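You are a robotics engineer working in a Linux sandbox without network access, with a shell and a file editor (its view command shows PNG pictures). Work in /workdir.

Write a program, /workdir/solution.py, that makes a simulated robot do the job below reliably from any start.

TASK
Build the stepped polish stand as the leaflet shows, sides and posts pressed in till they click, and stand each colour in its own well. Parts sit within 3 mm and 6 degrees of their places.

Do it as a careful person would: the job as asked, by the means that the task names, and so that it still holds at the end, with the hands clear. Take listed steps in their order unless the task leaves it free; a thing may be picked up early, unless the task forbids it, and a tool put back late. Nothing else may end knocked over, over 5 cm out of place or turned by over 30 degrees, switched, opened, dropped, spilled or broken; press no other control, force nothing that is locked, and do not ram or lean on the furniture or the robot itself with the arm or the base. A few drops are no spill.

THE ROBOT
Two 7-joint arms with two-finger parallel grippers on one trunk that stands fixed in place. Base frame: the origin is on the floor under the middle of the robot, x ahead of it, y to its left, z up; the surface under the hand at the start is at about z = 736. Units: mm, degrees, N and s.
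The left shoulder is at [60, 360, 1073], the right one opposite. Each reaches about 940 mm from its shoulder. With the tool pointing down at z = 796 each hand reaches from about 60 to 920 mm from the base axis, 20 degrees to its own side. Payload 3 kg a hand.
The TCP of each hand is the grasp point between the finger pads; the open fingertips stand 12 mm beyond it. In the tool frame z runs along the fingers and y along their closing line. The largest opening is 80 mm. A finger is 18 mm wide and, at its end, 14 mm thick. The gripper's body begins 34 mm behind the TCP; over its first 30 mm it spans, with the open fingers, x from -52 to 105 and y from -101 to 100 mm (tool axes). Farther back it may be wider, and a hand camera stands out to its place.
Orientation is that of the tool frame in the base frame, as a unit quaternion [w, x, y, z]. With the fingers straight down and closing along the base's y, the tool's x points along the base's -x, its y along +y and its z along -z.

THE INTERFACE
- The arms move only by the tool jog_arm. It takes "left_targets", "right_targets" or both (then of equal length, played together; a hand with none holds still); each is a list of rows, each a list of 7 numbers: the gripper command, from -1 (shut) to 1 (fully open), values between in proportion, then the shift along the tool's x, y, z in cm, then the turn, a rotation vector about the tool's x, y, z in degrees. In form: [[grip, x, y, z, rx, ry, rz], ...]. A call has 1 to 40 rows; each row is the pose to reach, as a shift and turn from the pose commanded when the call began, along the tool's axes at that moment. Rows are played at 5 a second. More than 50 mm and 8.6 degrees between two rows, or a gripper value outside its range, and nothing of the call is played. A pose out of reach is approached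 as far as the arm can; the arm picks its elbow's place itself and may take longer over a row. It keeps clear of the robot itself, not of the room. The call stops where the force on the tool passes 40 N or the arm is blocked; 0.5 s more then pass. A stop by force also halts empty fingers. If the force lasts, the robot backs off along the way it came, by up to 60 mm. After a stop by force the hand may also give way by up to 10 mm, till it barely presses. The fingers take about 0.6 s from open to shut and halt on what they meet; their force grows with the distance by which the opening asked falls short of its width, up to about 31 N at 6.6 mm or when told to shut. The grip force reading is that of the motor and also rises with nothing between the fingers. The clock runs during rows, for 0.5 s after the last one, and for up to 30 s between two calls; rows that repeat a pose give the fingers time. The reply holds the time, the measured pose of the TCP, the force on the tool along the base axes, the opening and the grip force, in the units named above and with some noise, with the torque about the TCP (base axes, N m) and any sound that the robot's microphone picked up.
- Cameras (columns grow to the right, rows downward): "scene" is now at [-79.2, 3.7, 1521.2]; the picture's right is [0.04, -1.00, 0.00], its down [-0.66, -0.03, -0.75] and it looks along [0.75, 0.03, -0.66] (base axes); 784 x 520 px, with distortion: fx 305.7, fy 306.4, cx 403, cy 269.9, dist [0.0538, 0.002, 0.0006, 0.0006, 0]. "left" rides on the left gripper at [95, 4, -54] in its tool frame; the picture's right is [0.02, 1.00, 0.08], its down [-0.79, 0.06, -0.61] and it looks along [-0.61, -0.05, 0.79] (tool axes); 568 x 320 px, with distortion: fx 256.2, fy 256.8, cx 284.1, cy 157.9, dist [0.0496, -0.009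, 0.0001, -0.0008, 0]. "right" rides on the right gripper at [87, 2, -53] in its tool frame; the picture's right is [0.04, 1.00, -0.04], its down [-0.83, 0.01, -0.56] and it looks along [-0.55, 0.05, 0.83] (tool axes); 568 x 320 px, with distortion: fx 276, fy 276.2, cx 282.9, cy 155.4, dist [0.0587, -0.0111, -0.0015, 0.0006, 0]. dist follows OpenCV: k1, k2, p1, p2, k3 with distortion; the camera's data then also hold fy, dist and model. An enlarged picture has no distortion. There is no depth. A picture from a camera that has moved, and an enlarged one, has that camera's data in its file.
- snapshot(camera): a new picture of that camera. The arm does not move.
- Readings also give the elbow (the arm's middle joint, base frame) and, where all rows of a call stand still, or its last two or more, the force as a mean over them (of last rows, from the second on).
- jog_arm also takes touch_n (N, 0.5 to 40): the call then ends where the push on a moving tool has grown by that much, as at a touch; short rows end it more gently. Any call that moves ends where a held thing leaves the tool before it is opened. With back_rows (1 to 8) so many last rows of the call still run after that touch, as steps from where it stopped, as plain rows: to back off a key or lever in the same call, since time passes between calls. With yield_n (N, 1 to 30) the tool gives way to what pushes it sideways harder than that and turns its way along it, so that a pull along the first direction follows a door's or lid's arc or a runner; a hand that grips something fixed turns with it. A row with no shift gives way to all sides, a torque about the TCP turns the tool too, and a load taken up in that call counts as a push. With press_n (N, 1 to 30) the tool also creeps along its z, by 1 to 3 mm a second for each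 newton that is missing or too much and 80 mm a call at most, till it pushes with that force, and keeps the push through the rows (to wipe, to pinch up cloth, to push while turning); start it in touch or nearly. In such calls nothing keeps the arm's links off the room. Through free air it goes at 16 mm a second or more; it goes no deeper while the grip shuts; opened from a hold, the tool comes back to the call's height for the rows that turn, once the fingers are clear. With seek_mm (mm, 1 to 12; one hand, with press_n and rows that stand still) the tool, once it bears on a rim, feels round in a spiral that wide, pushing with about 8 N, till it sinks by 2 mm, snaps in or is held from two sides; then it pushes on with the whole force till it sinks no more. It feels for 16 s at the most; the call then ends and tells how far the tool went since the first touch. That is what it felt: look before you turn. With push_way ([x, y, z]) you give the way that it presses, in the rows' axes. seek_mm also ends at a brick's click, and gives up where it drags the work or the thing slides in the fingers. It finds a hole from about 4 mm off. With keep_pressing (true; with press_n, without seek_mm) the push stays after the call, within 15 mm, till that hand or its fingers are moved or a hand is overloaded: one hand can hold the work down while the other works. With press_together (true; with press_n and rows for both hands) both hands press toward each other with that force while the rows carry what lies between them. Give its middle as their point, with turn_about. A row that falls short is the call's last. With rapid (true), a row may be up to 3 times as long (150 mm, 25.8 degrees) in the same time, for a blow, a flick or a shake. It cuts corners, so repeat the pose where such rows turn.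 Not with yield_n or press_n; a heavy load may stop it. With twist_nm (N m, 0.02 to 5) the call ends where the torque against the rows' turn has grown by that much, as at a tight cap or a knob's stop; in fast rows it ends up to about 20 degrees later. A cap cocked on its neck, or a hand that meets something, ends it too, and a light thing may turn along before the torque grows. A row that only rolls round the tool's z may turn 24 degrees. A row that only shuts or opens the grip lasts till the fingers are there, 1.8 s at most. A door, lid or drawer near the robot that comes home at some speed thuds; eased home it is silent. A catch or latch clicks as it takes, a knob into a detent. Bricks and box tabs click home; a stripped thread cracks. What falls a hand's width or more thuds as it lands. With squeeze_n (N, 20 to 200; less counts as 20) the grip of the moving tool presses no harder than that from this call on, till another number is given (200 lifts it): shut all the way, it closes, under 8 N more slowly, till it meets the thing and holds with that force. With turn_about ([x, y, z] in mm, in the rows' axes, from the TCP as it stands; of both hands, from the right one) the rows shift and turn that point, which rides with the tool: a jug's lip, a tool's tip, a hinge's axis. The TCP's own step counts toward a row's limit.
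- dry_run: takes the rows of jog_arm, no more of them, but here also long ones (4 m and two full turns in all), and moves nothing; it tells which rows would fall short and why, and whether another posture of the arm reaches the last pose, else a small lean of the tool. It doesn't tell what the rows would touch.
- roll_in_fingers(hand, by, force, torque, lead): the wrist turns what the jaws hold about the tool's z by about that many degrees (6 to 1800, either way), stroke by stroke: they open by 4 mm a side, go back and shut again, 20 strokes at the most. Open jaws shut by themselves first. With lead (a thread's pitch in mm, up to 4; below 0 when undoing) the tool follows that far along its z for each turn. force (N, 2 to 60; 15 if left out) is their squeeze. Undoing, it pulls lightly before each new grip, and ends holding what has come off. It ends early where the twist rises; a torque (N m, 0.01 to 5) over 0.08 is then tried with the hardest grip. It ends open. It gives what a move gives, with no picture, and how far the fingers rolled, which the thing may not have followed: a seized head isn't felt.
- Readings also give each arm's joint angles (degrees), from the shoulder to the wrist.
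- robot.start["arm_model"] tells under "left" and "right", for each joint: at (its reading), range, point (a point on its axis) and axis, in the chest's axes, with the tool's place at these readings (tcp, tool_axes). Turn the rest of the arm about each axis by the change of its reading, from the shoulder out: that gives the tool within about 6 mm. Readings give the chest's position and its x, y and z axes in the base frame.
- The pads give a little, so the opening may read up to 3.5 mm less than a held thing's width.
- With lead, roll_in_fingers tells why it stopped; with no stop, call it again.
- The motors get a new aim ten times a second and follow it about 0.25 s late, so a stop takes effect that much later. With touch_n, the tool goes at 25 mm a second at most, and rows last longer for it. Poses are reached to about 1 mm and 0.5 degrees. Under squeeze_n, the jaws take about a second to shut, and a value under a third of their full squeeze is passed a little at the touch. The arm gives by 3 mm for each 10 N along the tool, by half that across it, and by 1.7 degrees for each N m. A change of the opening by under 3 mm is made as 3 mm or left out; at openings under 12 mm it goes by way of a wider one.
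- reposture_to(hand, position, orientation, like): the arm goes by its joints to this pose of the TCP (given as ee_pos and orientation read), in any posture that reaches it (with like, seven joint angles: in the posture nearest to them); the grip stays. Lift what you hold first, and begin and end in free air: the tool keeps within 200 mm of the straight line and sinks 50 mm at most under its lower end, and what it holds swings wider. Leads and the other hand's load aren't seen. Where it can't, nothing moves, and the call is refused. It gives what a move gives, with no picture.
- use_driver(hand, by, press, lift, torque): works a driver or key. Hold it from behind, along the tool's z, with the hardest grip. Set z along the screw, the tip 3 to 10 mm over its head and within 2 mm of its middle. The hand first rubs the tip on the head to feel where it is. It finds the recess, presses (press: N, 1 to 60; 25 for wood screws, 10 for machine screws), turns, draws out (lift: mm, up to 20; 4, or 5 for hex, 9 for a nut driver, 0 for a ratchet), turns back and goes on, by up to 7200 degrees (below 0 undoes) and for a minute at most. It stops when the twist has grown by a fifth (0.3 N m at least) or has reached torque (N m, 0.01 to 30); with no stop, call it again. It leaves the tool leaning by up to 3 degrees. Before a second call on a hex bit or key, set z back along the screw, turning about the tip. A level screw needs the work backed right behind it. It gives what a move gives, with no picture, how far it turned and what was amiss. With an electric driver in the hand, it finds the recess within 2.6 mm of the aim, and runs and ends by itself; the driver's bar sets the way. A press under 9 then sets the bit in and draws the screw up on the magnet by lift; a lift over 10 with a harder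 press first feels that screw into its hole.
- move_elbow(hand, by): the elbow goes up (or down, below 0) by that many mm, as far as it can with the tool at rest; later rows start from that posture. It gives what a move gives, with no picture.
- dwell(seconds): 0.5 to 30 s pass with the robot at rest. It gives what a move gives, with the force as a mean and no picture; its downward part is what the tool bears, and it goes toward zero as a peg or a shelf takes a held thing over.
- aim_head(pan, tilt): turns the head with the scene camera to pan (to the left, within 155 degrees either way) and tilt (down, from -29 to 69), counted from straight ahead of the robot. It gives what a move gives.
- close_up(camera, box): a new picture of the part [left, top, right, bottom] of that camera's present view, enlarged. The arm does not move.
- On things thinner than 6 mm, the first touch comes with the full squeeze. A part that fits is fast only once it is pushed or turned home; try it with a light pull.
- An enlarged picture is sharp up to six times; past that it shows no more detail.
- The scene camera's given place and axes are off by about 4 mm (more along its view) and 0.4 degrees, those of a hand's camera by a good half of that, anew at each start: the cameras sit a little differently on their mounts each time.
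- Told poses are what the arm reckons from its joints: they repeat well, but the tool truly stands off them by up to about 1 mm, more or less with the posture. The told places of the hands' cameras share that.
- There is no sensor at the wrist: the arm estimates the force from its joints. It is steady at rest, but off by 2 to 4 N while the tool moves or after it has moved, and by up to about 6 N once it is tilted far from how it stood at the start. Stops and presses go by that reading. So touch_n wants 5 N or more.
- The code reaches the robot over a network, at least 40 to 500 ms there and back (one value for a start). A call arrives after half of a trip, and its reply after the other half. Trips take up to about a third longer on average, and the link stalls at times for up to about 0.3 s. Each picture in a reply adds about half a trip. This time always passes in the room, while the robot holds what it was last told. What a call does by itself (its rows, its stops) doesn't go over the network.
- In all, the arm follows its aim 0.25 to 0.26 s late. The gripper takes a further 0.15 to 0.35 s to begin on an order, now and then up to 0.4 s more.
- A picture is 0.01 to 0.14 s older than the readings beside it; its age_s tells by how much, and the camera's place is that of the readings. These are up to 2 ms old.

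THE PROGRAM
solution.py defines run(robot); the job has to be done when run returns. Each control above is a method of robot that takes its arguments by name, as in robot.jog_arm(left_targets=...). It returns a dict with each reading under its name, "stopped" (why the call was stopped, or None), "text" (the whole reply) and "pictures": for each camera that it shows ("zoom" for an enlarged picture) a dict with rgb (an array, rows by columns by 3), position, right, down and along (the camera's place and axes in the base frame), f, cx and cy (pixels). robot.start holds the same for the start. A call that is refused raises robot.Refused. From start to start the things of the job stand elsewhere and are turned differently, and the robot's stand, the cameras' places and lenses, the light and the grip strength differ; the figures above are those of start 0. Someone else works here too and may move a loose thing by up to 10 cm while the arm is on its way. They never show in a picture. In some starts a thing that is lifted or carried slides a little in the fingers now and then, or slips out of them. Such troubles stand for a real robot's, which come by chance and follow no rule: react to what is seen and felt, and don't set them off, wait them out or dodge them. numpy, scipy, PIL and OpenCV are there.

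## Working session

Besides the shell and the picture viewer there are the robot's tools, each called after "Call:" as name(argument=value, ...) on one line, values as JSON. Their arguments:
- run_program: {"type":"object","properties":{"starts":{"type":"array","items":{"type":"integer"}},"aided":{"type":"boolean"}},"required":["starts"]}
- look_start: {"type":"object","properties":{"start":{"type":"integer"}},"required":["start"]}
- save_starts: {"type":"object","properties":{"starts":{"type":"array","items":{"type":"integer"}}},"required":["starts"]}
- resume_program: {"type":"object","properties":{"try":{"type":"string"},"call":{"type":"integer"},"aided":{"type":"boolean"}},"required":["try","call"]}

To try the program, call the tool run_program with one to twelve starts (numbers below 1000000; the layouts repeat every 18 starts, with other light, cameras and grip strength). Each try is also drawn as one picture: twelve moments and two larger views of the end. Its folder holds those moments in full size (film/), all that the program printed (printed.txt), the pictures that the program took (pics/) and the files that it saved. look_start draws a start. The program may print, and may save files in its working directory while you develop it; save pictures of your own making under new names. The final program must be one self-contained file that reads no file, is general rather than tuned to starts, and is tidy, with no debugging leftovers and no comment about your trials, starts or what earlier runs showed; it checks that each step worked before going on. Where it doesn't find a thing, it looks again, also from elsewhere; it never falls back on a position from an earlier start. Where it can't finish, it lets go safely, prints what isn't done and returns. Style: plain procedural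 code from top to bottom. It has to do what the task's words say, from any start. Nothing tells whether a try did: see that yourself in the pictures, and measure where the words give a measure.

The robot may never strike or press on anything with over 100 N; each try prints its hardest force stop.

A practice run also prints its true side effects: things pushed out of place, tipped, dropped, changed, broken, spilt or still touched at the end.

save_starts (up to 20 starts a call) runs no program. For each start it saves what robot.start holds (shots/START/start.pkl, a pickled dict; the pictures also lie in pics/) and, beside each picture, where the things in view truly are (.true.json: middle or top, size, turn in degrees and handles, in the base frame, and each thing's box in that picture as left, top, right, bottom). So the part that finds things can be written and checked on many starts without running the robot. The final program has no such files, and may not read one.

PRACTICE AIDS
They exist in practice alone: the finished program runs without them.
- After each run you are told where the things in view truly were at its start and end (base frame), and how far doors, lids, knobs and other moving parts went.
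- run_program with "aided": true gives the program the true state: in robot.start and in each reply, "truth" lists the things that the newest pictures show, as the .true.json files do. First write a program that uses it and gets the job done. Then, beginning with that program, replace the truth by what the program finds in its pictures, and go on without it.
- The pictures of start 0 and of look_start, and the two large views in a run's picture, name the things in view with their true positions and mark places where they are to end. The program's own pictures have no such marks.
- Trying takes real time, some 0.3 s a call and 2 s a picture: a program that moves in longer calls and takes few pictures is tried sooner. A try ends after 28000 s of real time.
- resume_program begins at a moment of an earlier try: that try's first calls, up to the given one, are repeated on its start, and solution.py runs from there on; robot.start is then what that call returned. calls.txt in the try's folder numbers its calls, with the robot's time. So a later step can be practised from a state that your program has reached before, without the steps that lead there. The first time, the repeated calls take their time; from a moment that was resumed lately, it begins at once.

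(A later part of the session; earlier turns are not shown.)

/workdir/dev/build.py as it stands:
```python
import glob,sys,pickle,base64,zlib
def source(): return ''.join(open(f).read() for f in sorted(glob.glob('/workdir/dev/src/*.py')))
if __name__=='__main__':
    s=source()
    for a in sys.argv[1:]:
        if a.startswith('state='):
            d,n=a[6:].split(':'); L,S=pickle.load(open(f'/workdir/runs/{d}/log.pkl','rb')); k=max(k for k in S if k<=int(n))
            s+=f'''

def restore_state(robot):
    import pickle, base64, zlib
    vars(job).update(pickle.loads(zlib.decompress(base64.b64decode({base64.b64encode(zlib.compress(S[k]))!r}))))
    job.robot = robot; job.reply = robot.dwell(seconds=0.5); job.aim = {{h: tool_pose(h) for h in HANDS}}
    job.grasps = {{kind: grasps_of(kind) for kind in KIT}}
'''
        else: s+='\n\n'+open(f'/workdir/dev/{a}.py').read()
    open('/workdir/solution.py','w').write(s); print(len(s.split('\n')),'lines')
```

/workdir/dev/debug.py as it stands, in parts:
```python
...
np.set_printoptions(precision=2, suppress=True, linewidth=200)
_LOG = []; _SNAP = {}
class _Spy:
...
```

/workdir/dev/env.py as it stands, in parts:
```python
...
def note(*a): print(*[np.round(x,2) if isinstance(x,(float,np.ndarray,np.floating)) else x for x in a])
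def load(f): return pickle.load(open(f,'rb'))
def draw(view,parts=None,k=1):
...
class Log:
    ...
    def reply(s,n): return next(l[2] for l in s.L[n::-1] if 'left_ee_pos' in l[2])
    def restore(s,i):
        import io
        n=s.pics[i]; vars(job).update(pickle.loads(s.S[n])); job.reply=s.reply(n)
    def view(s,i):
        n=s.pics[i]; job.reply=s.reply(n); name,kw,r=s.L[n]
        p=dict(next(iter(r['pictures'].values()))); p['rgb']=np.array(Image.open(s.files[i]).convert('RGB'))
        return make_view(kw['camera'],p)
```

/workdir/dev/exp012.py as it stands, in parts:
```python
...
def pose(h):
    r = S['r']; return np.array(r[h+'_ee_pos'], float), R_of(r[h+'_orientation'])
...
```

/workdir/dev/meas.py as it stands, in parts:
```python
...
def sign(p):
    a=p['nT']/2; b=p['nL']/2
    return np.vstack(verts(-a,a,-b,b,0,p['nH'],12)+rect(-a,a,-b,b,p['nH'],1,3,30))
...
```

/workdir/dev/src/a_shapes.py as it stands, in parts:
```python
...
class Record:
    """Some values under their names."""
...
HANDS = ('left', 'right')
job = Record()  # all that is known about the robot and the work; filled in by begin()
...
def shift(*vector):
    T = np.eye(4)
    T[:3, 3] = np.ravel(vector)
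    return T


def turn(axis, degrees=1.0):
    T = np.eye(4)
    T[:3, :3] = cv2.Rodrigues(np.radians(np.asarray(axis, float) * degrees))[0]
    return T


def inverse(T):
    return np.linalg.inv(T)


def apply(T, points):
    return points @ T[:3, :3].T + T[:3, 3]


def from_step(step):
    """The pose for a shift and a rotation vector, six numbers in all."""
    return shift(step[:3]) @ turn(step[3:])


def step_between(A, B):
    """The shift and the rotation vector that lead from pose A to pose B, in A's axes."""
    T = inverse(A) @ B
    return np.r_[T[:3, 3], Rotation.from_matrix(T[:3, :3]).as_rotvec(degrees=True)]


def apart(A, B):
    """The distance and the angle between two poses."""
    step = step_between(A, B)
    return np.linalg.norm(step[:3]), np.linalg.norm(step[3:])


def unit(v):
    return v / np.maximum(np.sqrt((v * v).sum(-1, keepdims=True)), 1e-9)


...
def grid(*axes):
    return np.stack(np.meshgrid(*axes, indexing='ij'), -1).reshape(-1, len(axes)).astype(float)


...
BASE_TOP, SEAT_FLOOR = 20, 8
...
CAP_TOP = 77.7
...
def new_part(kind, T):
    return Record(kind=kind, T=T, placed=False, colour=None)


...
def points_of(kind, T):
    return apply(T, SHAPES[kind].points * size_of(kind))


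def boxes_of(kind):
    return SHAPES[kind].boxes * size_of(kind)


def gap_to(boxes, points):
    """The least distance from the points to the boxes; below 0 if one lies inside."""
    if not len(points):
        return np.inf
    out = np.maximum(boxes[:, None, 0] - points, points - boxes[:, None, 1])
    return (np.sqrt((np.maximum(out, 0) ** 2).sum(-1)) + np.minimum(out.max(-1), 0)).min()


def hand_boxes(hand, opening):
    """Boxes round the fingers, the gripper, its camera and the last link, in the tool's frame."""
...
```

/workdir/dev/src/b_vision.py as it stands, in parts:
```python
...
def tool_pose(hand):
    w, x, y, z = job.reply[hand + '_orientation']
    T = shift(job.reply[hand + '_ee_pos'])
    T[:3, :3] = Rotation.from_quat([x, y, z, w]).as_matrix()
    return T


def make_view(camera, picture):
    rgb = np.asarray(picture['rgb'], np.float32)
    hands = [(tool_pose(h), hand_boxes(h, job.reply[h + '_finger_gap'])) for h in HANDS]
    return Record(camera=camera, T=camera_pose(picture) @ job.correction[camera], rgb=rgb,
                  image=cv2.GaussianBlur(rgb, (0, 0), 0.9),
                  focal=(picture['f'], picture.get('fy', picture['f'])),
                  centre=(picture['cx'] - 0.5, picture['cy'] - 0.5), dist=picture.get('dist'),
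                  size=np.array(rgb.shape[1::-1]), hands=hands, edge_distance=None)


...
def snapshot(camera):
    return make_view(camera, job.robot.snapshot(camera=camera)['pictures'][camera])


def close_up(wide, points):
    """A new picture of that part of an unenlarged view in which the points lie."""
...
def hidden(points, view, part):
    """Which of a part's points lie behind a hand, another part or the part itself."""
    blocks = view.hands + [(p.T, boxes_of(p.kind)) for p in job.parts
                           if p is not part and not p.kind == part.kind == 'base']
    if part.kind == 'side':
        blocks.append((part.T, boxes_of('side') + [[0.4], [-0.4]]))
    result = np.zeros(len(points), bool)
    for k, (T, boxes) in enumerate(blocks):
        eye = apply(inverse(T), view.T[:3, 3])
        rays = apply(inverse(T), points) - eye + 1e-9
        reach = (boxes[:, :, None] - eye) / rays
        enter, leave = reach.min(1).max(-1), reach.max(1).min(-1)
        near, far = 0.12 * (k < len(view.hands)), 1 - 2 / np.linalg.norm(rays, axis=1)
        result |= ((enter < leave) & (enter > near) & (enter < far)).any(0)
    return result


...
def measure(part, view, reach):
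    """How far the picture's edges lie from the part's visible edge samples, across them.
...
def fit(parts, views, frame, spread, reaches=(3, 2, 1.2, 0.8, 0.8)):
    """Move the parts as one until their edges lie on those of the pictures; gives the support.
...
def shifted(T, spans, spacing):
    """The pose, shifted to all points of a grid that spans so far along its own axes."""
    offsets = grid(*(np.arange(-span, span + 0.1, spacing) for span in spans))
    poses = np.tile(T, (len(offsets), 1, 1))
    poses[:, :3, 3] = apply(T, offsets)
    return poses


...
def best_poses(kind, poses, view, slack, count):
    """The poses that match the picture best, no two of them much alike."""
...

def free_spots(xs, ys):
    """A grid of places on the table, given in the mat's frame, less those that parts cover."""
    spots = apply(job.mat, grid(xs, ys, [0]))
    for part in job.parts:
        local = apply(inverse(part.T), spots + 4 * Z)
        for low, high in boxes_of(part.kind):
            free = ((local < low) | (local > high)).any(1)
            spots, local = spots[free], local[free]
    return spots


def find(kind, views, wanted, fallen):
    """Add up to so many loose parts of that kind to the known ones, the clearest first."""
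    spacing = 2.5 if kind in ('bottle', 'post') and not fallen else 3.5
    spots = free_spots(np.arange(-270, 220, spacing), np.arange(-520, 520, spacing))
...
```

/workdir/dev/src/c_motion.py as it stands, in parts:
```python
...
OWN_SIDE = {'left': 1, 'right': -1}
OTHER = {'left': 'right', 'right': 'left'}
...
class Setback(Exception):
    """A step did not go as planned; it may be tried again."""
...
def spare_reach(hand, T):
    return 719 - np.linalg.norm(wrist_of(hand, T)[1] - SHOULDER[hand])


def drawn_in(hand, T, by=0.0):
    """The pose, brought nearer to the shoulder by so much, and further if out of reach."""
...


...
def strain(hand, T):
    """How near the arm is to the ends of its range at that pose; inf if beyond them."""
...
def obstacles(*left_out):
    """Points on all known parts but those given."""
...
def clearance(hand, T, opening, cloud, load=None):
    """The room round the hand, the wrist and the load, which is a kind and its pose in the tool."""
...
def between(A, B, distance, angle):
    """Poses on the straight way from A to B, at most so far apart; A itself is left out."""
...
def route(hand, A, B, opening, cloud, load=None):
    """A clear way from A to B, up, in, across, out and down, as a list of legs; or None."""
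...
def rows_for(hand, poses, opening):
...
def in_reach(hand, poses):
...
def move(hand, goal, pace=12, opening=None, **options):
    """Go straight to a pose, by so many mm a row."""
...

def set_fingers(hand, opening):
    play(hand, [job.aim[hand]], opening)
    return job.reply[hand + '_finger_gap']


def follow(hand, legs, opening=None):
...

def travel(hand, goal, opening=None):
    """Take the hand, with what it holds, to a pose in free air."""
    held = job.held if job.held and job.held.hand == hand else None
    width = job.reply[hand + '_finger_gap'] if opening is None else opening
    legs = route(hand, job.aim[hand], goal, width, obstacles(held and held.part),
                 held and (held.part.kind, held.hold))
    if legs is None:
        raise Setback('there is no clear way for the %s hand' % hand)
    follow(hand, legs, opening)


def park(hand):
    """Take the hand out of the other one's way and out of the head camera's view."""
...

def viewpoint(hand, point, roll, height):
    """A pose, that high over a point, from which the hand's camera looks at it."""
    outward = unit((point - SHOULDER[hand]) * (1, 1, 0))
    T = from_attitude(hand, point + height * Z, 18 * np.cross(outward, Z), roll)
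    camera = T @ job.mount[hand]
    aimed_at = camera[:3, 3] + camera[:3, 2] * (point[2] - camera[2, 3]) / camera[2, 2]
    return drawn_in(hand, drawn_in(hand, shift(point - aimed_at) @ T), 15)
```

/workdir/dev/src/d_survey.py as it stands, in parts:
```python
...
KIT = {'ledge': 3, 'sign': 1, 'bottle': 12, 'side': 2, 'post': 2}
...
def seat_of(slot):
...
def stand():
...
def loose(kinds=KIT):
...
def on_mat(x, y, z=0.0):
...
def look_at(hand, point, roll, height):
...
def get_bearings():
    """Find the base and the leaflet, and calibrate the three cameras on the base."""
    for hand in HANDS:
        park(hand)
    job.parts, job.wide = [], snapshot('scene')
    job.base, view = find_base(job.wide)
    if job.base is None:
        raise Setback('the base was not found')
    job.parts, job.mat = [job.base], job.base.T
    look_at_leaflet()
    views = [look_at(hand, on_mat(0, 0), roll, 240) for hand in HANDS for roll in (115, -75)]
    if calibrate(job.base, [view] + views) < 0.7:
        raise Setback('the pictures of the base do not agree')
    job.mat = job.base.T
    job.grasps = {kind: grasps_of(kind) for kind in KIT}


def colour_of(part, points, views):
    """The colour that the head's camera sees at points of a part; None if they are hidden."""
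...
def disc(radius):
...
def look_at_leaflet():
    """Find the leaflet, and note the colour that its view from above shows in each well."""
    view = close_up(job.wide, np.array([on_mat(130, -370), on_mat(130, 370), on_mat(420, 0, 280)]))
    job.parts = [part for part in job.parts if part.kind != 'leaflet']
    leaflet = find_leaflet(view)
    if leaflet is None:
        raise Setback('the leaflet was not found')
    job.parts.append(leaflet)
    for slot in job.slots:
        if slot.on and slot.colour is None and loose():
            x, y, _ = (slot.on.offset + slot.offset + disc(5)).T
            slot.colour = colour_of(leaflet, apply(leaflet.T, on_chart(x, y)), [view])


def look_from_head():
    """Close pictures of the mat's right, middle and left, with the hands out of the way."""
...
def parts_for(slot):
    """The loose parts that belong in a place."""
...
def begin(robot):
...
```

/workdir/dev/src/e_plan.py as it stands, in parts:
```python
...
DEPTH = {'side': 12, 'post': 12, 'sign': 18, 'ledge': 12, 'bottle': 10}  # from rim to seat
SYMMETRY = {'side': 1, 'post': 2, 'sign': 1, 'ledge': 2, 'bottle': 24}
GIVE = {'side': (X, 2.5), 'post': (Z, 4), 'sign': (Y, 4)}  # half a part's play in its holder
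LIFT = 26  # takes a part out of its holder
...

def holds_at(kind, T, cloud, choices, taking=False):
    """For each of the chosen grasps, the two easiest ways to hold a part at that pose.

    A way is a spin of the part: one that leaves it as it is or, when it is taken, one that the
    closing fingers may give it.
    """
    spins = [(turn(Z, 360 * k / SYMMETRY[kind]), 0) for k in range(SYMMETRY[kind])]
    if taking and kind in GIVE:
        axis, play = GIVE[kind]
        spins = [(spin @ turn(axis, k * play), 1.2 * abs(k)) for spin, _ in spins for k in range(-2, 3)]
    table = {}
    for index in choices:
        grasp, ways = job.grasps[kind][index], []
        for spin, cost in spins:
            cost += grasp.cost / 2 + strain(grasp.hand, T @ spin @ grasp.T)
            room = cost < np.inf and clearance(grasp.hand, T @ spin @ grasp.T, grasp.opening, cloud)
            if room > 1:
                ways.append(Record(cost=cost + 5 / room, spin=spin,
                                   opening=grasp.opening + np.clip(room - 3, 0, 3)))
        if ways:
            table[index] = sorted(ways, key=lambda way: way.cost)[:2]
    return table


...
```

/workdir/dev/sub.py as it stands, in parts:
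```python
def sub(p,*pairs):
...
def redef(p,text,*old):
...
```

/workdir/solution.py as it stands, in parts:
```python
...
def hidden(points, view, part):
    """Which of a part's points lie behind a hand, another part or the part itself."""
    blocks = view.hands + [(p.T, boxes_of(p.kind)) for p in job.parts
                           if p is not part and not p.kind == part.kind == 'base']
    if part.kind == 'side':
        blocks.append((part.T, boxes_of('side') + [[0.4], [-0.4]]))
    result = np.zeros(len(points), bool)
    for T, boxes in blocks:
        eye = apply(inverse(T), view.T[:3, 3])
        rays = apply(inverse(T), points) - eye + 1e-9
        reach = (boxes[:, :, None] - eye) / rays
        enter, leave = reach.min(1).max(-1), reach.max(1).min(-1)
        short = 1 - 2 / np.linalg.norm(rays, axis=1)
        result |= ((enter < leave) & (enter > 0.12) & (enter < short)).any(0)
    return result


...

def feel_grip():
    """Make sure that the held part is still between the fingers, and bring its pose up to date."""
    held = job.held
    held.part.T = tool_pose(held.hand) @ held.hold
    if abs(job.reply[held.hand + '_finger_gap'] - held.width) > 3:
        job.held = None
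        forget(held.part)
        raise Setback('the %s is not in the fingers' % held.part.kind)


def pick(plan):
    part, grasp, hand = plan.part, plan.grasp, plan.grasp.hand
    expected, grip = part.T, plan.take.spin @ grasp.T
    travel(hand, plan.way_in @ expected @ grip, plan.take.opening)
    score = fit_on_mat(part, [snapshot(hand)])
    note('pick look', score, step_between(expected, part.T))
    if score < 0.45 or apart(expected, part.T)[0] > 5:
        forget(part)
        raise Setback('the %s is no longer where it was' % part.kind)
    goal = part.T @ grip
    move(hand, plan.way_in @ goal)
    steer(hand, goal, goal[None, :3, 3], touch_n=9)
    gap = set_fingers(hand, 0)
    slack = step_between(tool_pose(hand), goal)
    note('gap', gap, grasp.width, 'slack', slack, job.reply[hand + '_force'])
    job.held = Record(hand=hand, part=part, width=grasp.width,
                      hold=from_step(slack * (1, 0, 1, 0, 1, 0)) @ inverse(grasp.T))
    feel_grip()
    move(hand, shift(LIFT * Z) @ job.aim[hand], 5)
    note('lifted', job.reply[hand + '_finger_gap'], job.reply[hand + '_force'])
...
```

View /tmp/m.png

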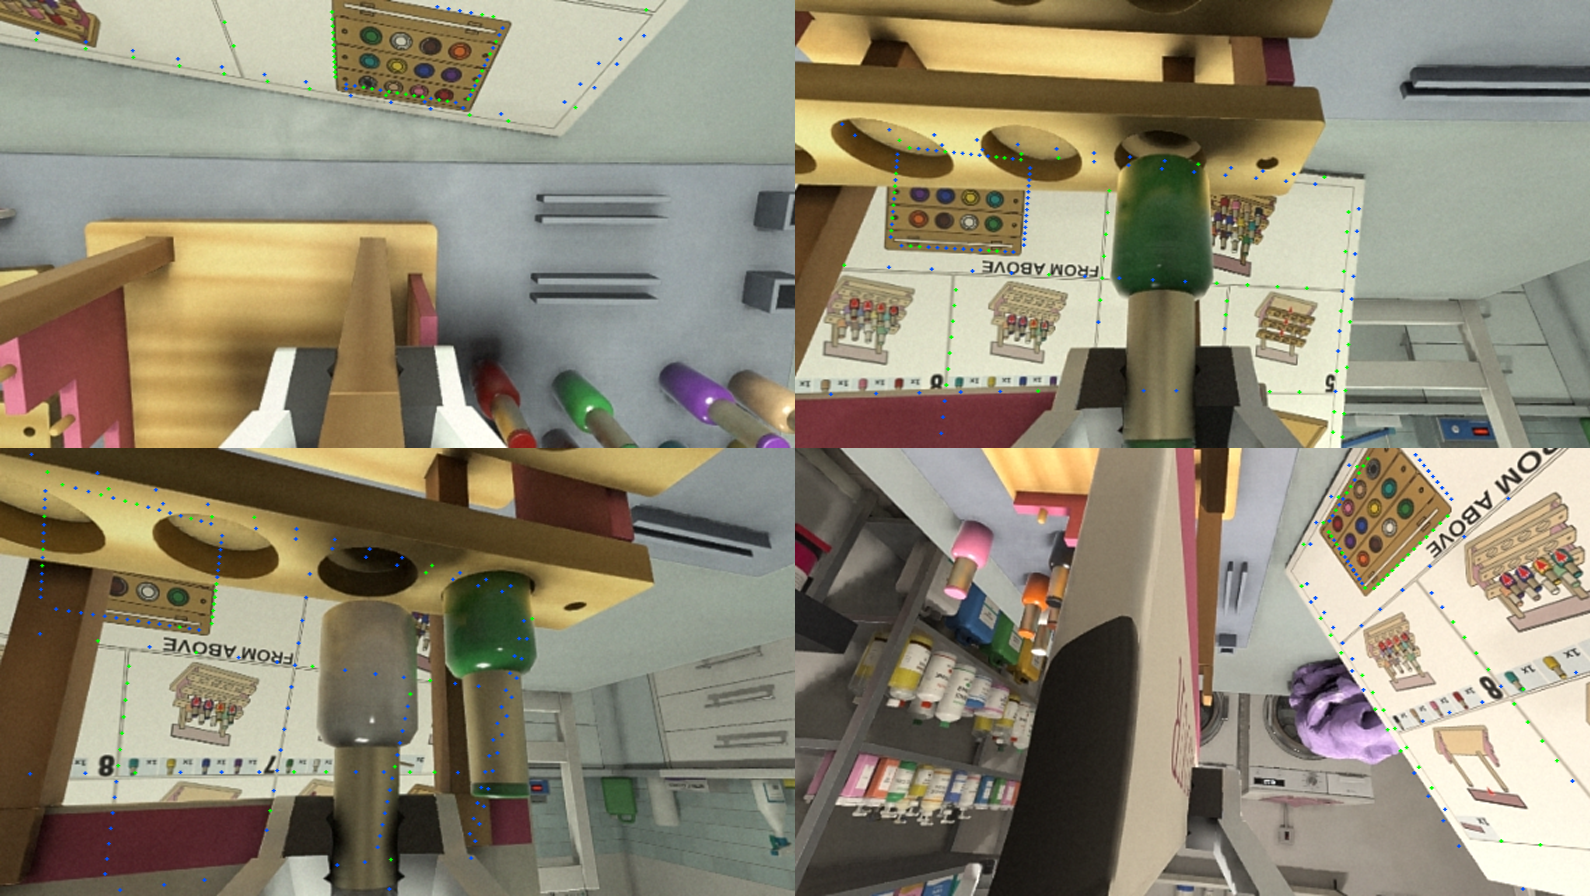

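```bash
cd /workdir/dev && python3 - <<'EOF'
from sub import *
sub('b_vision.py',("""    for k, (T, boxes) in enumerate(blocks):
""","""    for T, boxes in blocks:
"""),("""        near, far = 0.12 * (k < len(view.hands)), 1 - 2 / np.linalg.norm(rays, axis=1)
        result |= ((enter < leave) & (enter > near) & (enter < far)).any(0)
""","""        short = 1 - 2 / np.linalg.norm(rays, axis=1)
        result |= ((enter < leave) & (enter > 0) & (enter < short)).any(0)
"""),("""    hands = [(tool_pose(h), hand_boxes(h, job.reply[h + '_finger_gap'])) for h in HANDS]
""","""    hands = [(tool_pose(h), hand_boxes(h, finger_gap(h))[:6 if h == camera else None]) for h in HANDS]
"""),("""def make_view(""","""def finger_gap(hand):
    return job.reply[hand + '_finger_gap']


def make_view("""))
redef('b_vision.py','''
def edges_confirmed(parts, views):
    """For each visible edge sample of the parts, whether the picture has an edge there."""
    hits = []
    for part, view in itertools.product(parts, views):
        _, _, offset, pixel = measure(part, view, 0.8)
        hits.append(abs(np.nan_to_num(offset, nan=9)) < np.hypot(0.8 * pixel, 0.4))
    return np.concatenate(hits)


def support(parts, views):
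    hits = edges_confirmed(parts, views)
    return hits.sum() / (len(hits) + 4)
''')
redef('b_vision.py','''
def fit_on_mat(part, views, reaches=(3, 2, 1.2, 0.8, 0.8)):
    middle = points_of(part.kind, part.T).mean(0)
    return fit([part], views, shift(middle), (3, 3, 0, 0, 0, 5), reaches)


def is_gone(part, views):
    """Whether the pictures show the part's place without it."""
    known = part.T
    fit_on_mat(part, views, (3, 2, 1.2))
    hits = edges_confirmed([part], views)
    part.T = known
    if len(hits) > 12 and hits.mean() < 0.55: note('   weak', part.kind, known[:3, 3], len(hits), hits.mean())
    return hits.sum() + 4 < 0.45 * len(hits)
''')
redef('b_vision.py','''
def free_spots(xs, ys):
    """A grid of places on the table or the base, given in the mat's frame, that no part covers."""
    spots = apply(job.mat, grid(xs, ys, [0]))
    for part in job.parts:
        local = apply(inverse(part.T), spots + 4 * Z)
        covered = np.any([((local > low) & (local < high)).all(1)
                          for low, high in boxes_of(part.kind)], 0)
        if part is job.base:
            spots[covered] += BASE_TOP * job.scale * Z
        else:
            spots = spots[~covered]
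    return spots
''')
redef('c_motion.py','''
def set_fingers(hand, opening):
    play(hand, [job.aim[hand]], opening)
''')
redef('c_motion.py','''
def travel(hand, goal, opening=None):
    """Take the hand, with what it holds, to a pose in free air."""
    held = job.held if job.held and job.held.hand == hand else None
    width = finger_gap(hand) if opening is None else opening
    legs = route(hand, job.aim[hand], goal, width, obstacles(held and held.part),
                 held and (held.part.kind, inverse(held.T)))
    if legs is None:
        raise Setback('there is no clear way for the %s hand' % hand)
    follow(hand, legs, opening)
''')
redef('c_motion.py','''
def feel_grip():
    """Make sure that a held part is still between the fingers, and bring its pose up to date."""
    held = job.held
    if held and abs(finger_gap(held.hand) - held.width) > 3:
        note('LOST', finger_gap(held.hand), held.width)
        job.held = None
        raise Setback('the %s is not in the fingers' % held.part.kind)
    if held:
        held.part.T = tool_pose(held.hand) @ inverse(held.T)


def play(hand, poses, opening=None, **options):
    """Run the hand through poses that lie a row apart."""
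    if opening is not None:
        job.opening[hand] = float(opening)
    for first in range(0, len(poses), 40):
        batch = poses[first:first + 40]
        rows = rows_for(hand, batch, job.opening[hand])
        job.reply = job.robot.jog_arm(**{hand + '_targets': rows}, **options)
        for l in job.reply['text'].split('\\n'):
            if 'heard' in l and 'snap' not in l: note('HEARD', l)
        cut_short = job.reply['stopped'] or 'out of reach' in job.reply['text']
        job.aim[hand] = tool_pose(hand) if cut_short else batch[-1]
        feel_grip()
        if cut_short:
            raise Setback(job.reply['stopped'] or 'the %s arm fell short' % hand)
''')
redef('d_survey.py','''
def missing(kind):
    return KIT[kind] - sum(part.kind == kind for part in job.parts)


def empty(slots):
    return [slot for slot in slots if slot.part is None]


def upright(part):
    return part.T[2, 2] > 0.9
''','forget')
redef('d_survey.py','''
def follow_stand(views):
    """Bring the stand's pose up to date, also if it has been moved."""
    known, parts = job.base.T, stand()
    if is_gone(job.base, views):
        near = np.concatenate([shifted(known @ turn(Z, yaw), (120, 120, 0), 5)
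                               for yaw in range(-30, 31, 3)])
        base = new_part('base', best_poses('base', near, views[1], 5, 1)[0])
        for part in parts:
            part.T = base.T @ inverse(known) @ part.T
    score = fit(parts, views, job.base.T, (3, 3, 0, 0, 0, 2))
    note('stand from head', score, step_between(known, job.base.T))
    if score < 0.45:
        raise Setback('the stand was not found')


def survey():
    """Bring all that is known of the table up to date, and look for what is missing."""
    held = job.held and job.held.part
    views = look_from_head()
    follow_stand(views)
    job.parts = [part for part in job.parts
                 if part not in loose() or part is held or not is_gone(part, views)]
    for x, y, roll, fallen in ((0, 270, 30, False), (-60, 130, 90, True), (40, 330, -60, True)):
        if not any(map(missing, KIT)):
            break
        views += [look_at(hand, on_mat(x, y * OWN_SIDE[hand]), roll, 260) for hand in HANDS
                  if not held or hand != job.held.hand]
        for lying, kind in itertools.product({False, fallen}, KIT):
            if missing(kind):
                find(kind, views, missing(kind), lying)
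        note('missing', {kind: missing(kind) for kind in KIT if missing(kind)})
    for bottle in loose(['bottle']):
        if bottle.colour is None and upright(bottle):
            top = apply(bottle.T, (disc(6) + CAP_TOP * Z) * job.scale)
            bottle.colour = colour_of(bottle, top, views)
    job.floor = job.mat[2, 3] - 3
''')
sub('d_survey.py',("""    view = close_up(job.wide, np.array([on_mat(130, -370)""","""    park_both()
    view = close_up(job.wide, np.array([on_mat(130, -370)"""),
("if slot.on and slot.colour is None and loose():","if slot.on and slot.colour is None and len(job.parts) > 2:"),
("""    for hand in HANDS:
        park(hand)
""","""    park_both()
"""))
sub('c_motion.py',("def viewpoint(","""def park_both():
    for hand in sorted(HANDS, key=lambda hand: job.aim[hand][2, 3]):
        park(hand)


def viewpoint("""))
s=open('src/e_plan.py').read(); s=s[:s.index('def holds_at(')]
s+='''def grasps_for(part):
    return [job.held] if job.held else job.grasps[part.kind]


def holds_at(kind, T, cloud, grasps, taking=False):
    """For each of the grasps, the two easiest ways to hold a part at that pose.

    A way is a spin of the part: one that leaves it as it is or, when it is taken, one that the
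    closing fingers may give it.
    """
    spins = [(turn(Z, 360 * k / SYMMETRY[kind]), 0) for k in range(SYMMETRY[kind])]
    if taking and kind in GIVE:
        axis, play = GIVE[kind]
        spins = [(spin @ turn(axis, k * play), 1.2 * abs(k)) for spin, _ in spins for k in range(-2, 3)]
    table = {}
    for grasp in grasps:
        ways = []
        for spin, cost in spins:
            cost += grasp.cost / 2 + strain(grasp.hand, T @ spin @ grasp.T)
            room = cost < np.inf and clearance(grasp.hand, T @ spin @ grasp.T, grasp.opening, cloud)
            if room > 1:
                ways.append(Record(cost=cost + 5 / room, spin=spin,
                                   opening=grasp.opening + np.clip(room - 3, 0, 3)))
        if ways:
            table[grasp] = sorted(ways, key=lambda way: way.cost)[:2]
    return table


def ways_to_take(part, cloud):
    if job.held:
        return {job.held: [Record(cost=0)]}
    return holds_at(part.kind, part.T, cloud, job.grasps[part.kind], True)


def ways_to_seat(slot, cloud, grasps):
    return holds_at(slot.kind, seat_of(slot), cloud, [grasp for grasp in grasps if grasp.seats])


def easiest(table):
    return sorted(table, key=lambda grasp: table[grasp][0].cost)[:10]


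def transfers(part, takes, target, puts, slot=None, extra=0.0):
    """The transfers of a part whose grasp suits both ends."""
    return [Record(part=part, grasp=grasp, take=take, put=put, slot=slot, target=target,
                   cost=take.cost + put.cost + extra)
            for grasp in takes if grasp in puts for take in takes[grasp] for put in puts[grasp]]


def direct(part, slot, cloud):
    takes = ways_to_take(part, cloud)
    return transfers(part, takes, seat_of(slot), ways_to_seat(slot, cloud, takes), slot)


def resting_places(kind, cloud):
    """Free, level places near the robot: in front of the base, or on it."""
    boxes, places = boxes_of(kind), []
    yaws = range(0, 360 // SYMMETRY[kind], 30)
    for x, y, yaw in itertools.product((-148, -122, -62, -20), (-50, 0, 50), yaws):
        T = shift(job.scale * np.array([x, y, BASE_TOP if x > -92 else 0])) @ turn(Z, yaw)
        xs, ys, _ = points_of(kind, T).T / job.scale
        level = max(-xs.min(), abs(ys).max()) < 88 and xs.max() < 60 if x > -92 else xs.min() > -164
        T = (job.base.T if x > -92 else job.mat) @ T
        above = cloud[cloud[:, 2] > T[2, 3] + 2]
        if level and gap_to(boxes, apply(inverse(T), above)) > 7:
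            places.append(T)
    return places


def detours(part, slot, later):
    """Transfers of a part to a place from which it can be seated among the later obstacles."""
    cloud, found = obstacles(part), []
    takes, seats = ways_to_take(part, cloud), ways_to_seat(slot, later, job.grasps[part.kind])
    for T in resting_places(part.kind, later) if takes and seats else ():
        onward = transfers(part, holds_at(part.kind, T, later, easiest(seats)), None, seats)
        if onward:
            puts = holds_at(part.kind, T, cloud, easiest(takes))
            found += transfers(part, takes, T, puts, extra=min(plan.cost for plan in onward))
    return found


def set_downs(part):
    """Transfers of a part to any place where it can stand."""
    cloud = obstacles(part)
    takes = ways_to_take(part, cloud)
    return [plan for T in resting_places(part.kind, cloud)
            for plan in transfers(part, takes, T, holds_at(part.kind, T, cloud, easiest(takes)))]


def standoff(hand, T, opening, cloud, own):
    """The shift that takes the open hand from a grasp straight out into the clear; or None."""
    both, back, best = np.vstack([cloud, own]), -T[:3, 2], (0.5, None)
    for way in (back, unit(back + Z), Z, unit(back * (1, 1, 0.4))):
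        way = unit(way - (way @ T[:3, 1]) * T[:3, 1])
        for distance in (40, 55, 75):
            out = shift(distance * way) @ T
            if spare_reach(hand, out) > 3 and clearance(hand, out, opening, own) > 12:
                rooms = [clearance(hand, P, opening, both) for P in between(T, out, 5, 5)]
                merit = min(rooms) * (1 + min(rooms[-1], 12) / 12)
                if merit > 1.15 * best[0]:
                    best = merit, shift(distance * way)
                break
    return best[1]


def hover_over(kind, target, tool):
    """Where the tool holds a part, over its place and a little aside, while both are looked at."""
    inward = tool[:3, 1] * np.sign(tool[:3, 1] @ (job.base.T - target)[:3, 3])
    aside = {'side': 22 * inward, 'post': 22 * inward, 'sign': -12 * target[:3, 0],
             'ledge': -5 * target[:3, 0], 'bottle': 0}[kind]
    return shift((DEPTH[kind] + 10) * Z + aside) @ tool


def workable(plan):
    """Complete a transfer with its ways in and out; False if the hand can't go all the way."""
    part, grasp, hand = plan.part, plan.grasp, plan.grasp.hand
    cloud, last = obstacles(part), plan.target @ plan.put.spin @ grasp.T
    hover = hover_over(part.kind, plan.target, last)
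    first = lifted = job.aim[hand]
    if not job.held:
        first = part.T @ plan.take.spin @ grasp.T
        lifted = shift(LIFT * Z) @ first
    if any(spare_reach(hand, T) < 2 or clearance(hand, T, grasp.width, cloud) < 0.5
           for T in between(first, lifted, 9, 5) + between(last, hover, 8, 5)):
        return False
    plan.way_out = standoff(hand, last, plan.put.opening, cloud, points_of(part.kind, plan.target))
    come = [[]]
    if not job.held:
        plan.way_in = standoff(hand, first, plan.take.opening, cloud, points_of(part.kind, part.T))
        come = plan.way_in is not None and route(hand, job.aim[hand], plan.way_in @ first,
                                                 plan.take.opening, obstacles())
    if plan.way_out is None or not come:
        return False
    carry = route(hand, lifted, hover, grasp.width, cloud, (part.kind, inverse(grasp.T)))
    if not carry:
        return False
    park(OTHER[hand])
    return in_reach(hand, sum(come, []) + [first, lifted] + sum(carry, []) + [last, plan.way_out @ last])


def choose(plans):
    plans = sorted(plans, key=lambda plan: plan.cost)
    return next((plan for plan in plans[:20] + plans[20:200:6] if workable(plan)), None)


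def next_transfer():
    """What to move next: a part into a place of the present step or, failing that, nearer."""
    sides, posts, (sign,), ledges = job.steps[:4]
    if len(stand()) == 1 and not job.held:
        for part in parts_for(sign):  # the sides and posts may bar the way to it
            later = np.vstack([obstacles(part)] + [points_of(slot.kind, seat_of(slot))
                                                   for slot in sides + posts])
            if not any(plan.cost < 6 for plan in direct(part, sign, later)):
                plan = choose(detours(part, sign, later))
                if plan:
                    return plan
    step = next(filter(empty, job.steps))
    for search, slot in itertools.product((direct, detours), empty(step)[:1 if step is ledges else None]):
        parts = [part for part in parts_for(slot) if not job.held or part is job.held.part]
        plan = choose(sum((search(part, slot, obstacles(part)) for part in parts), []))
        if plan:
            return plan
    plan = job.held and choose(set_downs(job.held.part))
    if not plan:
        raise Setback('no way was found to fetch the ' + empty(step)[0].name)
    return plan
'''
s=s.replace('''def grasps_for(part):
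    return [job.held] if job.held else job.grasps[part.kind]


''','')
open('src/e_plan.py','w').write(s)
EOF
cat > src/f_work.py <<'EOF'


# ---------------------------------------------------------------- moving a part

CLICKS = ('side', 'post')
PLAY = {'side': 0.5, 'post': 0.5, 'sign': 1.2, 'ledge': 1.2, 'bottle': 1.5}  # at the rim, each way
PROBES = 30


def steer(hand, goal, point, **options):
    """Go slowly to a pose, and correct by the readings until a point that rides along is there."""
    move(hand, goal, 5, **options)
    for _ in range(3):
        off = point - apply(tool_pose(hand) @ inverse(goal), point)
        note('steer', off)
        if max(abs(off) * (1, 1, 0.4)) < 0.3:
            break
        move(hand, shift(0.75 * off) @ job.aim[hand], **options)


def lower(hand, by, pace):
    """Lower the hand's aim by so much; gives how far the hand stays behind."""
    height = tool_pose(hand)[2, 3]
    move(hand, shift(-by * Z) @ job.aim[hand], pace)
    note('lower', by, 'lag', tool_pose(hand)[2, 3] - height + by, job.reply[hand + '_force'], [l for l in job.reply['text'].split('\n') if 'heard' in l])
    return tool_pose(hand)[2, 3] - height + by


def pick(plan):
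    part, grasp, hand = plan.part, plan.grasp, plan.grasp.hand
    expected, grip = part.T, plan.take.spin @ grasp.T
    travel(hand, plan.way_in @ expected @ grip, plan.take.opening)
    view = snapshot(hand)
    for other in loose():
        if apart(other.T, expected)[0] < 170 and is_gone(other, [view]):
            raise Setback('a %s is no longer where it was' % other.kind)
    score = fit_on_mat(part, [view])
    note('pick look', score, step_between(expected, part.T))
    if score < 0.5 or apart(expected, part.T)[0] > 6:
        raise Setback('the %s does not stand as expected' % part.kind)
    goal = part.T @ grip
    job.way_back = hand, plan.way_in @ goal, plan.take.opening
    move(hand, plan.way_in @ goal)
    steer(hand, goal, goal[:3, 3], touch_n=9)
    set_fingers(hand, 0)
    slack = step_between(goal, tool_pose(hand)) * (1, 0, 1, 0, 1, 0)  # the jaws centre the rest
    note('gap', finger_gap(hand), grasp.width, 'slack', slack, job.reply[hand + '_force'])
    job.held = Record(**dict(vars(grasp), part=part, T=grasp.T @ from_step(slack)))
    feel_grip()
    move(hand, shift(LIFT * Z) @ goal, 5)
    job.way_back = None


def look_in_hand(view):
    """See how the held part lies in the fingers; it may have slid or turned between them."""
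    held, part, tool = job.held, job.held.part, tool_pose(job.held.hand)
    expected = part.T
    score = fit([part], [view], tool, (0.5, 0.3, 0.5, 0.15, 0.5, 0.15), (2, 1.2, 0.8, 0.8))
    slips = grid(np.arange(-14, 15, 2), [0], np.arange(-14, 15, 2), [0], np.arange(-20, 21, 2), [0])
    poses = tool @ np.array([from_step(slip) for slip in slips]) @ inverse(held.T)
    best = score + 0.1, part.T
    alt = []
    for part.T in best_poses(part.kind, poses, view, 2, 4):
        found = fit([part], [view], tool, (2, 0.3, 2, 0.15, 2, 0.15))
        alt.append(found)
        best = max(best, (found, part.T), key=lambda result: result[0])
    part.T = best[1]
    note('in hand', score, np.array(alt), 'slip', step_between(tool, part.T @ held.T), 'foot', step_between(expected, part.T)[:3])
    held.T = inverse(part.T) @ tool
    if best[0] < 0.4 or apart(expected, part.T)[0] > 4 or apart(expected, part.T)[1] > 4:
        raise Setback('the %s has slipped in the fingers' % part.kind)


def look_at_stand(view):
    """Bring the stand's pose up to date, as this hand sees it."""
    risen = job.base.T[2, 3] - job.mat[2, 3]
    for part in stand():
        part.T = shift(-risen * Z) @ part.T
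    before = job.base.T
    score = fit(stand(), [view], job.base.T, (1, 1, 0.3, 0, 0, 0.3))
    note('stand', score, step_between(job.mat, job.base.T))
    if score < 0.45:
        raise Setback('the stand is no longer where it was')


def thread_in(target):
    """Feel the held part past the rim of its place with light touches, and take it to the seat."""
    hand, kind = job.held.hand, job.held.part.kind
    depth = DEPTH[kind] * job.scale
    for k in range(PROBES):
        above = turn(Z, 137.5 * k)[:3, 0] * 0.55 * PLAY[kind] * k ** 0.5 + (depth + 2) * Z
        if k == 0:
            move(hand, shift(above + 4 * Z) @ target @ job.held.T, 6)
        steer(hand, shift(above) @ target @ job.held.T, target[:3, 3] + above)
        lag = lower(hand, 5.5, 1)
        note('probe', k, step_between(target, job.held.part.T))
        if lag < 1.5:
            note('IN', kind, k)
            if lower(hand, depth - 3.5, 2) > 3:
                raise Setback('the %s jams' % kind)
            return
        lower(hand, -5.5, 3)
    raise Setback('the %s does not go in' % kind)


def press_home():
    """Press harder by stages until the part clicks, and ease off again."""
    hand = job.held.hand
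    seated, at_rest = job.aim[hand], job.reply[hand + '_force'][2]
    for by in (6, 4, 3, 3, 3, 3, 2, 2):
        if 'snap' in job.reply['text'] or job.reply[hand + '_force'][2] - at_rest > 30:
            break
        lower(hand, by, 2)
    clicked = 'snap' in job.reply['text']
    move(hand, seated, 4)
    if not clicked:
        raise Setback('the %s did not click' % job.held.part.kind)


def place(plan):
    part, slot, held, hand = plan.part, plan.slot, job.held, plan.grasp.hand
    target, spin = plan.target, plan.put.spin
    travel(hand, hover_over(part.kind, target, target @ spin @ held.T))
    view = snapshot(hand)
    look_in_hand(view)
    if slot:
        look_at_stand(view)
        if slot.on:
            before = slot.on.part.T
            score = fit([slot.on.part], [view], slot.on.part.T, (0.3, 0.3, 0, 0, 0, 0.2), (1.2, 0.8))
            note('ledge', score, step_between(before, slot.on.part.T))
        target = seat_of(slot)
    job.way_back = hand, shift(LIFT * Z) @ target @ spin @ held.T, plan.put.opening
    if slot:
        held.seats = False  # should this fail, the part is set down and taken anew
        thread_in(target @ spin)
        if part.kind in CLICKS:
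            press_home()
    else:
        steer(hand, shift(2 * Z) @ target @ spin @ held.T, target[:3, 3] + 2 * Z)
        lower(hand, 2.8, 1)
    part.T, job.held = target, None
    job.way_back = hand, plan.way_out @ job.aim[hand], plan.put.opening
    back_off()
    if slot:
        check_seat(part, slot, snapshot(hand))


def check_seat(part, slot, view):
    look_at_stand(view)
    part.T = seat = seat_of(slot)
    score = fit([part], [view], seat, (1, 1, 0.5, 0.5, 0.5, 0.5))
    note('after', score, step_between(seat, part.T))
    if score < 0.4 or apart(seat, part.T)[0] > 2.5 or apart(seat, part.T)[1] > 5:
        raise Setback('the %s is not seated' % slot.name)
    part.T, part.placed, slot.part = seat, True, part


def back_off():
    """Draw a hand that is among the parts back into the clear."""
    if job.way_back:
        (hand, goal, opening), job.way_back = job.way_back, None
        if not job.held:
            set_fingers(hand, opening)
        move(hand, goal, 6)


def transfer(plan):
    g = plan.grasp
    note('PLAN', plan.slot.name if plan.slot else 'stage ' + plan.part.kind, g.hand, 'cost', plan.cost, 'at', g.T[:3, 3], 'tilt', np.degrees(np.arcsin(g.T[2, 0])), 'w', g.width)
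    if not job.held:
        pick(plan)
    place(plan)


# ---------------------------------------------------------------- the job

SETBACKS = 12


def raise_hands():
    back_off()
    for hand in HANDS:
        if job.grasps and job.aim[hand][2, 3] < job.floor + 240:
            travel(hand, drawn_in(hand, shift(0, 0, job.floor + 250 - job.aim[hand][2, 3]) @ job.aim[hand], 60))


def build():
    raise_hands()
    if job.grasps is None:
        get_bearings()
        note('scale', job.scale * 100)
    survey()
    while empty(job.slots):
        if any(slot.on and slot.colour is None for slot in job.slots):
            look_at_leaflet()
        transfer(next_transfer())
    park_both()


def run(robot):
    begin(robot)
    for _ in range(SETBACKS):
        try:
            build()
            break
        except (Setback, robot.Refused) as setback:
            note('SETBACK', setback)
    for slot in empty(job.slots):
        print('Not done: the ' + slot.name)
    look_from_head()
EOF
cat >> env.py <<'EOF'
import __main__; __main__.Record=Record
import types; sys.modules['<run_path>']=types.SimpleNamespace(Record=Record)
EOF
python3 - <<'EOF'
p='/workdir/dev/debug.py'; s=open(p).read()
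s=s.replace("_LOG = []","import types\nRecord.__reduce__ = lambda s: (types.SimpleNamespace, (), vars(s))\n_LOG = []")
open(p,'w').write(s)
p='/workdir/dev/env.py'; s=open(p).read()
s=s[:s.index("import __main__")]
s=s.replace("def load(f): return pickle.load(open(f,'rb'))","""import io
class _U(pickle.Unpickler):
    def find_class(s,m,n): return Record if n=='SimpleNamespace' else super().find_class(m,n)
def loads(b): return _U(io.BytesIO(b)).load()
def load(f): return loads(open(f,'rb').read())""").replace("pickle.loads(s.S[n])","loads(s.S[n])")
open(p,'w').write(s)
p='/workdir/dev/build.py'; s=open(p).read()
s=s.replace("    import pickle, base64, zlib\n","    import pickle, base64, zlib, io\n    class U(pickle.Unpickler):\n        def find_class(s, m, n): return Record if n == 'SimpleNamespace' else super().find_class(m, n)\n").replace("pickle.loads(zlib.decompress(base64.b64decode({base64.b64encode(zlib.compress(S[k]))!r})))","U(io.BytesIO(zlib.decompress(base64.b64decode({base64.b64encode(zlib.compress(S[k]))!r})))).load()")
open(p,'w').write(s)
EOF
(python3 t11.py 20 1 7 & python3 t11.py 20 2 3; wait); python3 build.py debug
```

```text
== 2 3 side:r3.8/t15/w9/y0/r69,19 side:r4.6/t5/w9/y0/r8,89 post:r4.0/t40/w15/y0/r188,25 post:r2.0/t25/w15/y0/r19,61 sign:l1.3/t25/w5/y0/r59,39 ledg:l1.5/t0/w42/y0/r273,119 ledg:l2.0/t0/w17/y0/r195,83 ledg:l5.6/t40/w42/y97/r109,111 bott:l1.1/t10 bott:l2.4/t50 bott:r3.8/t40 bott:r2.9/t40 bott:r1.0/t20 bott:r2.7/t40 bott:l2.4/t30 bott:r1.1/t20 bott:r0.8/t20 bott:r2.4/t50 bott:r1.9/t30 bott:r1.1/t20  22s
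== 1 -12 sign>:r9.9/t40/w5/y-87/r8,291 side:r1.7/t10/w9/y0/r117,87 side:r3.1/t5/w9/y0/r174,178 post:r0.7/t20/w15/y0/r234,66 post:r0.5/t5/w15/y0/r126,91 sign:r0.6/t10/w5/y0/r211,56 ledg:l1.9/t10/w43/y0/r182,45 ledg:l3.4/t15/w17/y0/r142,39 ledg:l7.8/t20/w17/y0/r93,13 bott:r1.1/t20 bott:r2.7/t40 bott:r3.2/t30 bott:r2.9/t30 bott:r0.9/t20 bott:r2.4/t50 bott:r1.8/t30 bott:r1.0/t20 bott:r0.7/t20 bott:r2.4/t50 bott:r2.0/t30 bott:r1.0/t20  23s
== 3 3 side:r5.8/t5/w9/y0/r8,87 side:r6.8/t10/w9/y0/r66,4 post:r2.9/t40/w16/y0/r176,19 post:r1.1/t20/w16/y0/r72,41 sign:l2.0/t20/w5/y0/r52,20 ledg:l1.4/t0/w44/y0/r277,113 ledg:l2.0/t0/w17/y0/r209,75 ledg:l4.6/t20/w17/y0/r170,94 bott:l1.8/t20 bott:r2.7/t30 bott:r2.9/t30 bott:l2.4/t30 bott:l0.8/t20 bott:r2.3/t40 bott:r1.6/t30 bott:r1.1/t20 bott:r0.8/t20 bott:r2.2/t40 bott:r1.6/t30 bott:r1.0/t20  20s
== 7 12 side:r7.8/t25/w9/y0/r25,83 side>:l3.6/t30/w45/y0/r18,365 side:l0.5/t5/w9/y0/r262,194 post:r3.9/t35/w15/y0/r144,25 post>:r1.5/t30/w15/y0/r50,206 post:l0.4/t0/w15/y0/r220,92 sign:l0.5/t5/w5/y0/r115,68 ledg:l1.4/t0/w42/y0/r320,176 ledg:l1.9/t0/w17/y0/r254,140 ledg:l5.6/t40/w42/y98/r177,170 bott:l1.0/t20 bott:l4.3/t30 bott:l4.3/t30 bott:l2.4/t30 bott:l1.9/t20 bott:r2.4/t50 bott:l1.8/t30 bott:r1.3/t20 bott:r1.1/t30 bott:r2.5/t50 bott:r1.8/t30 bott:l1.1/t20  26s
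1560 lines
```

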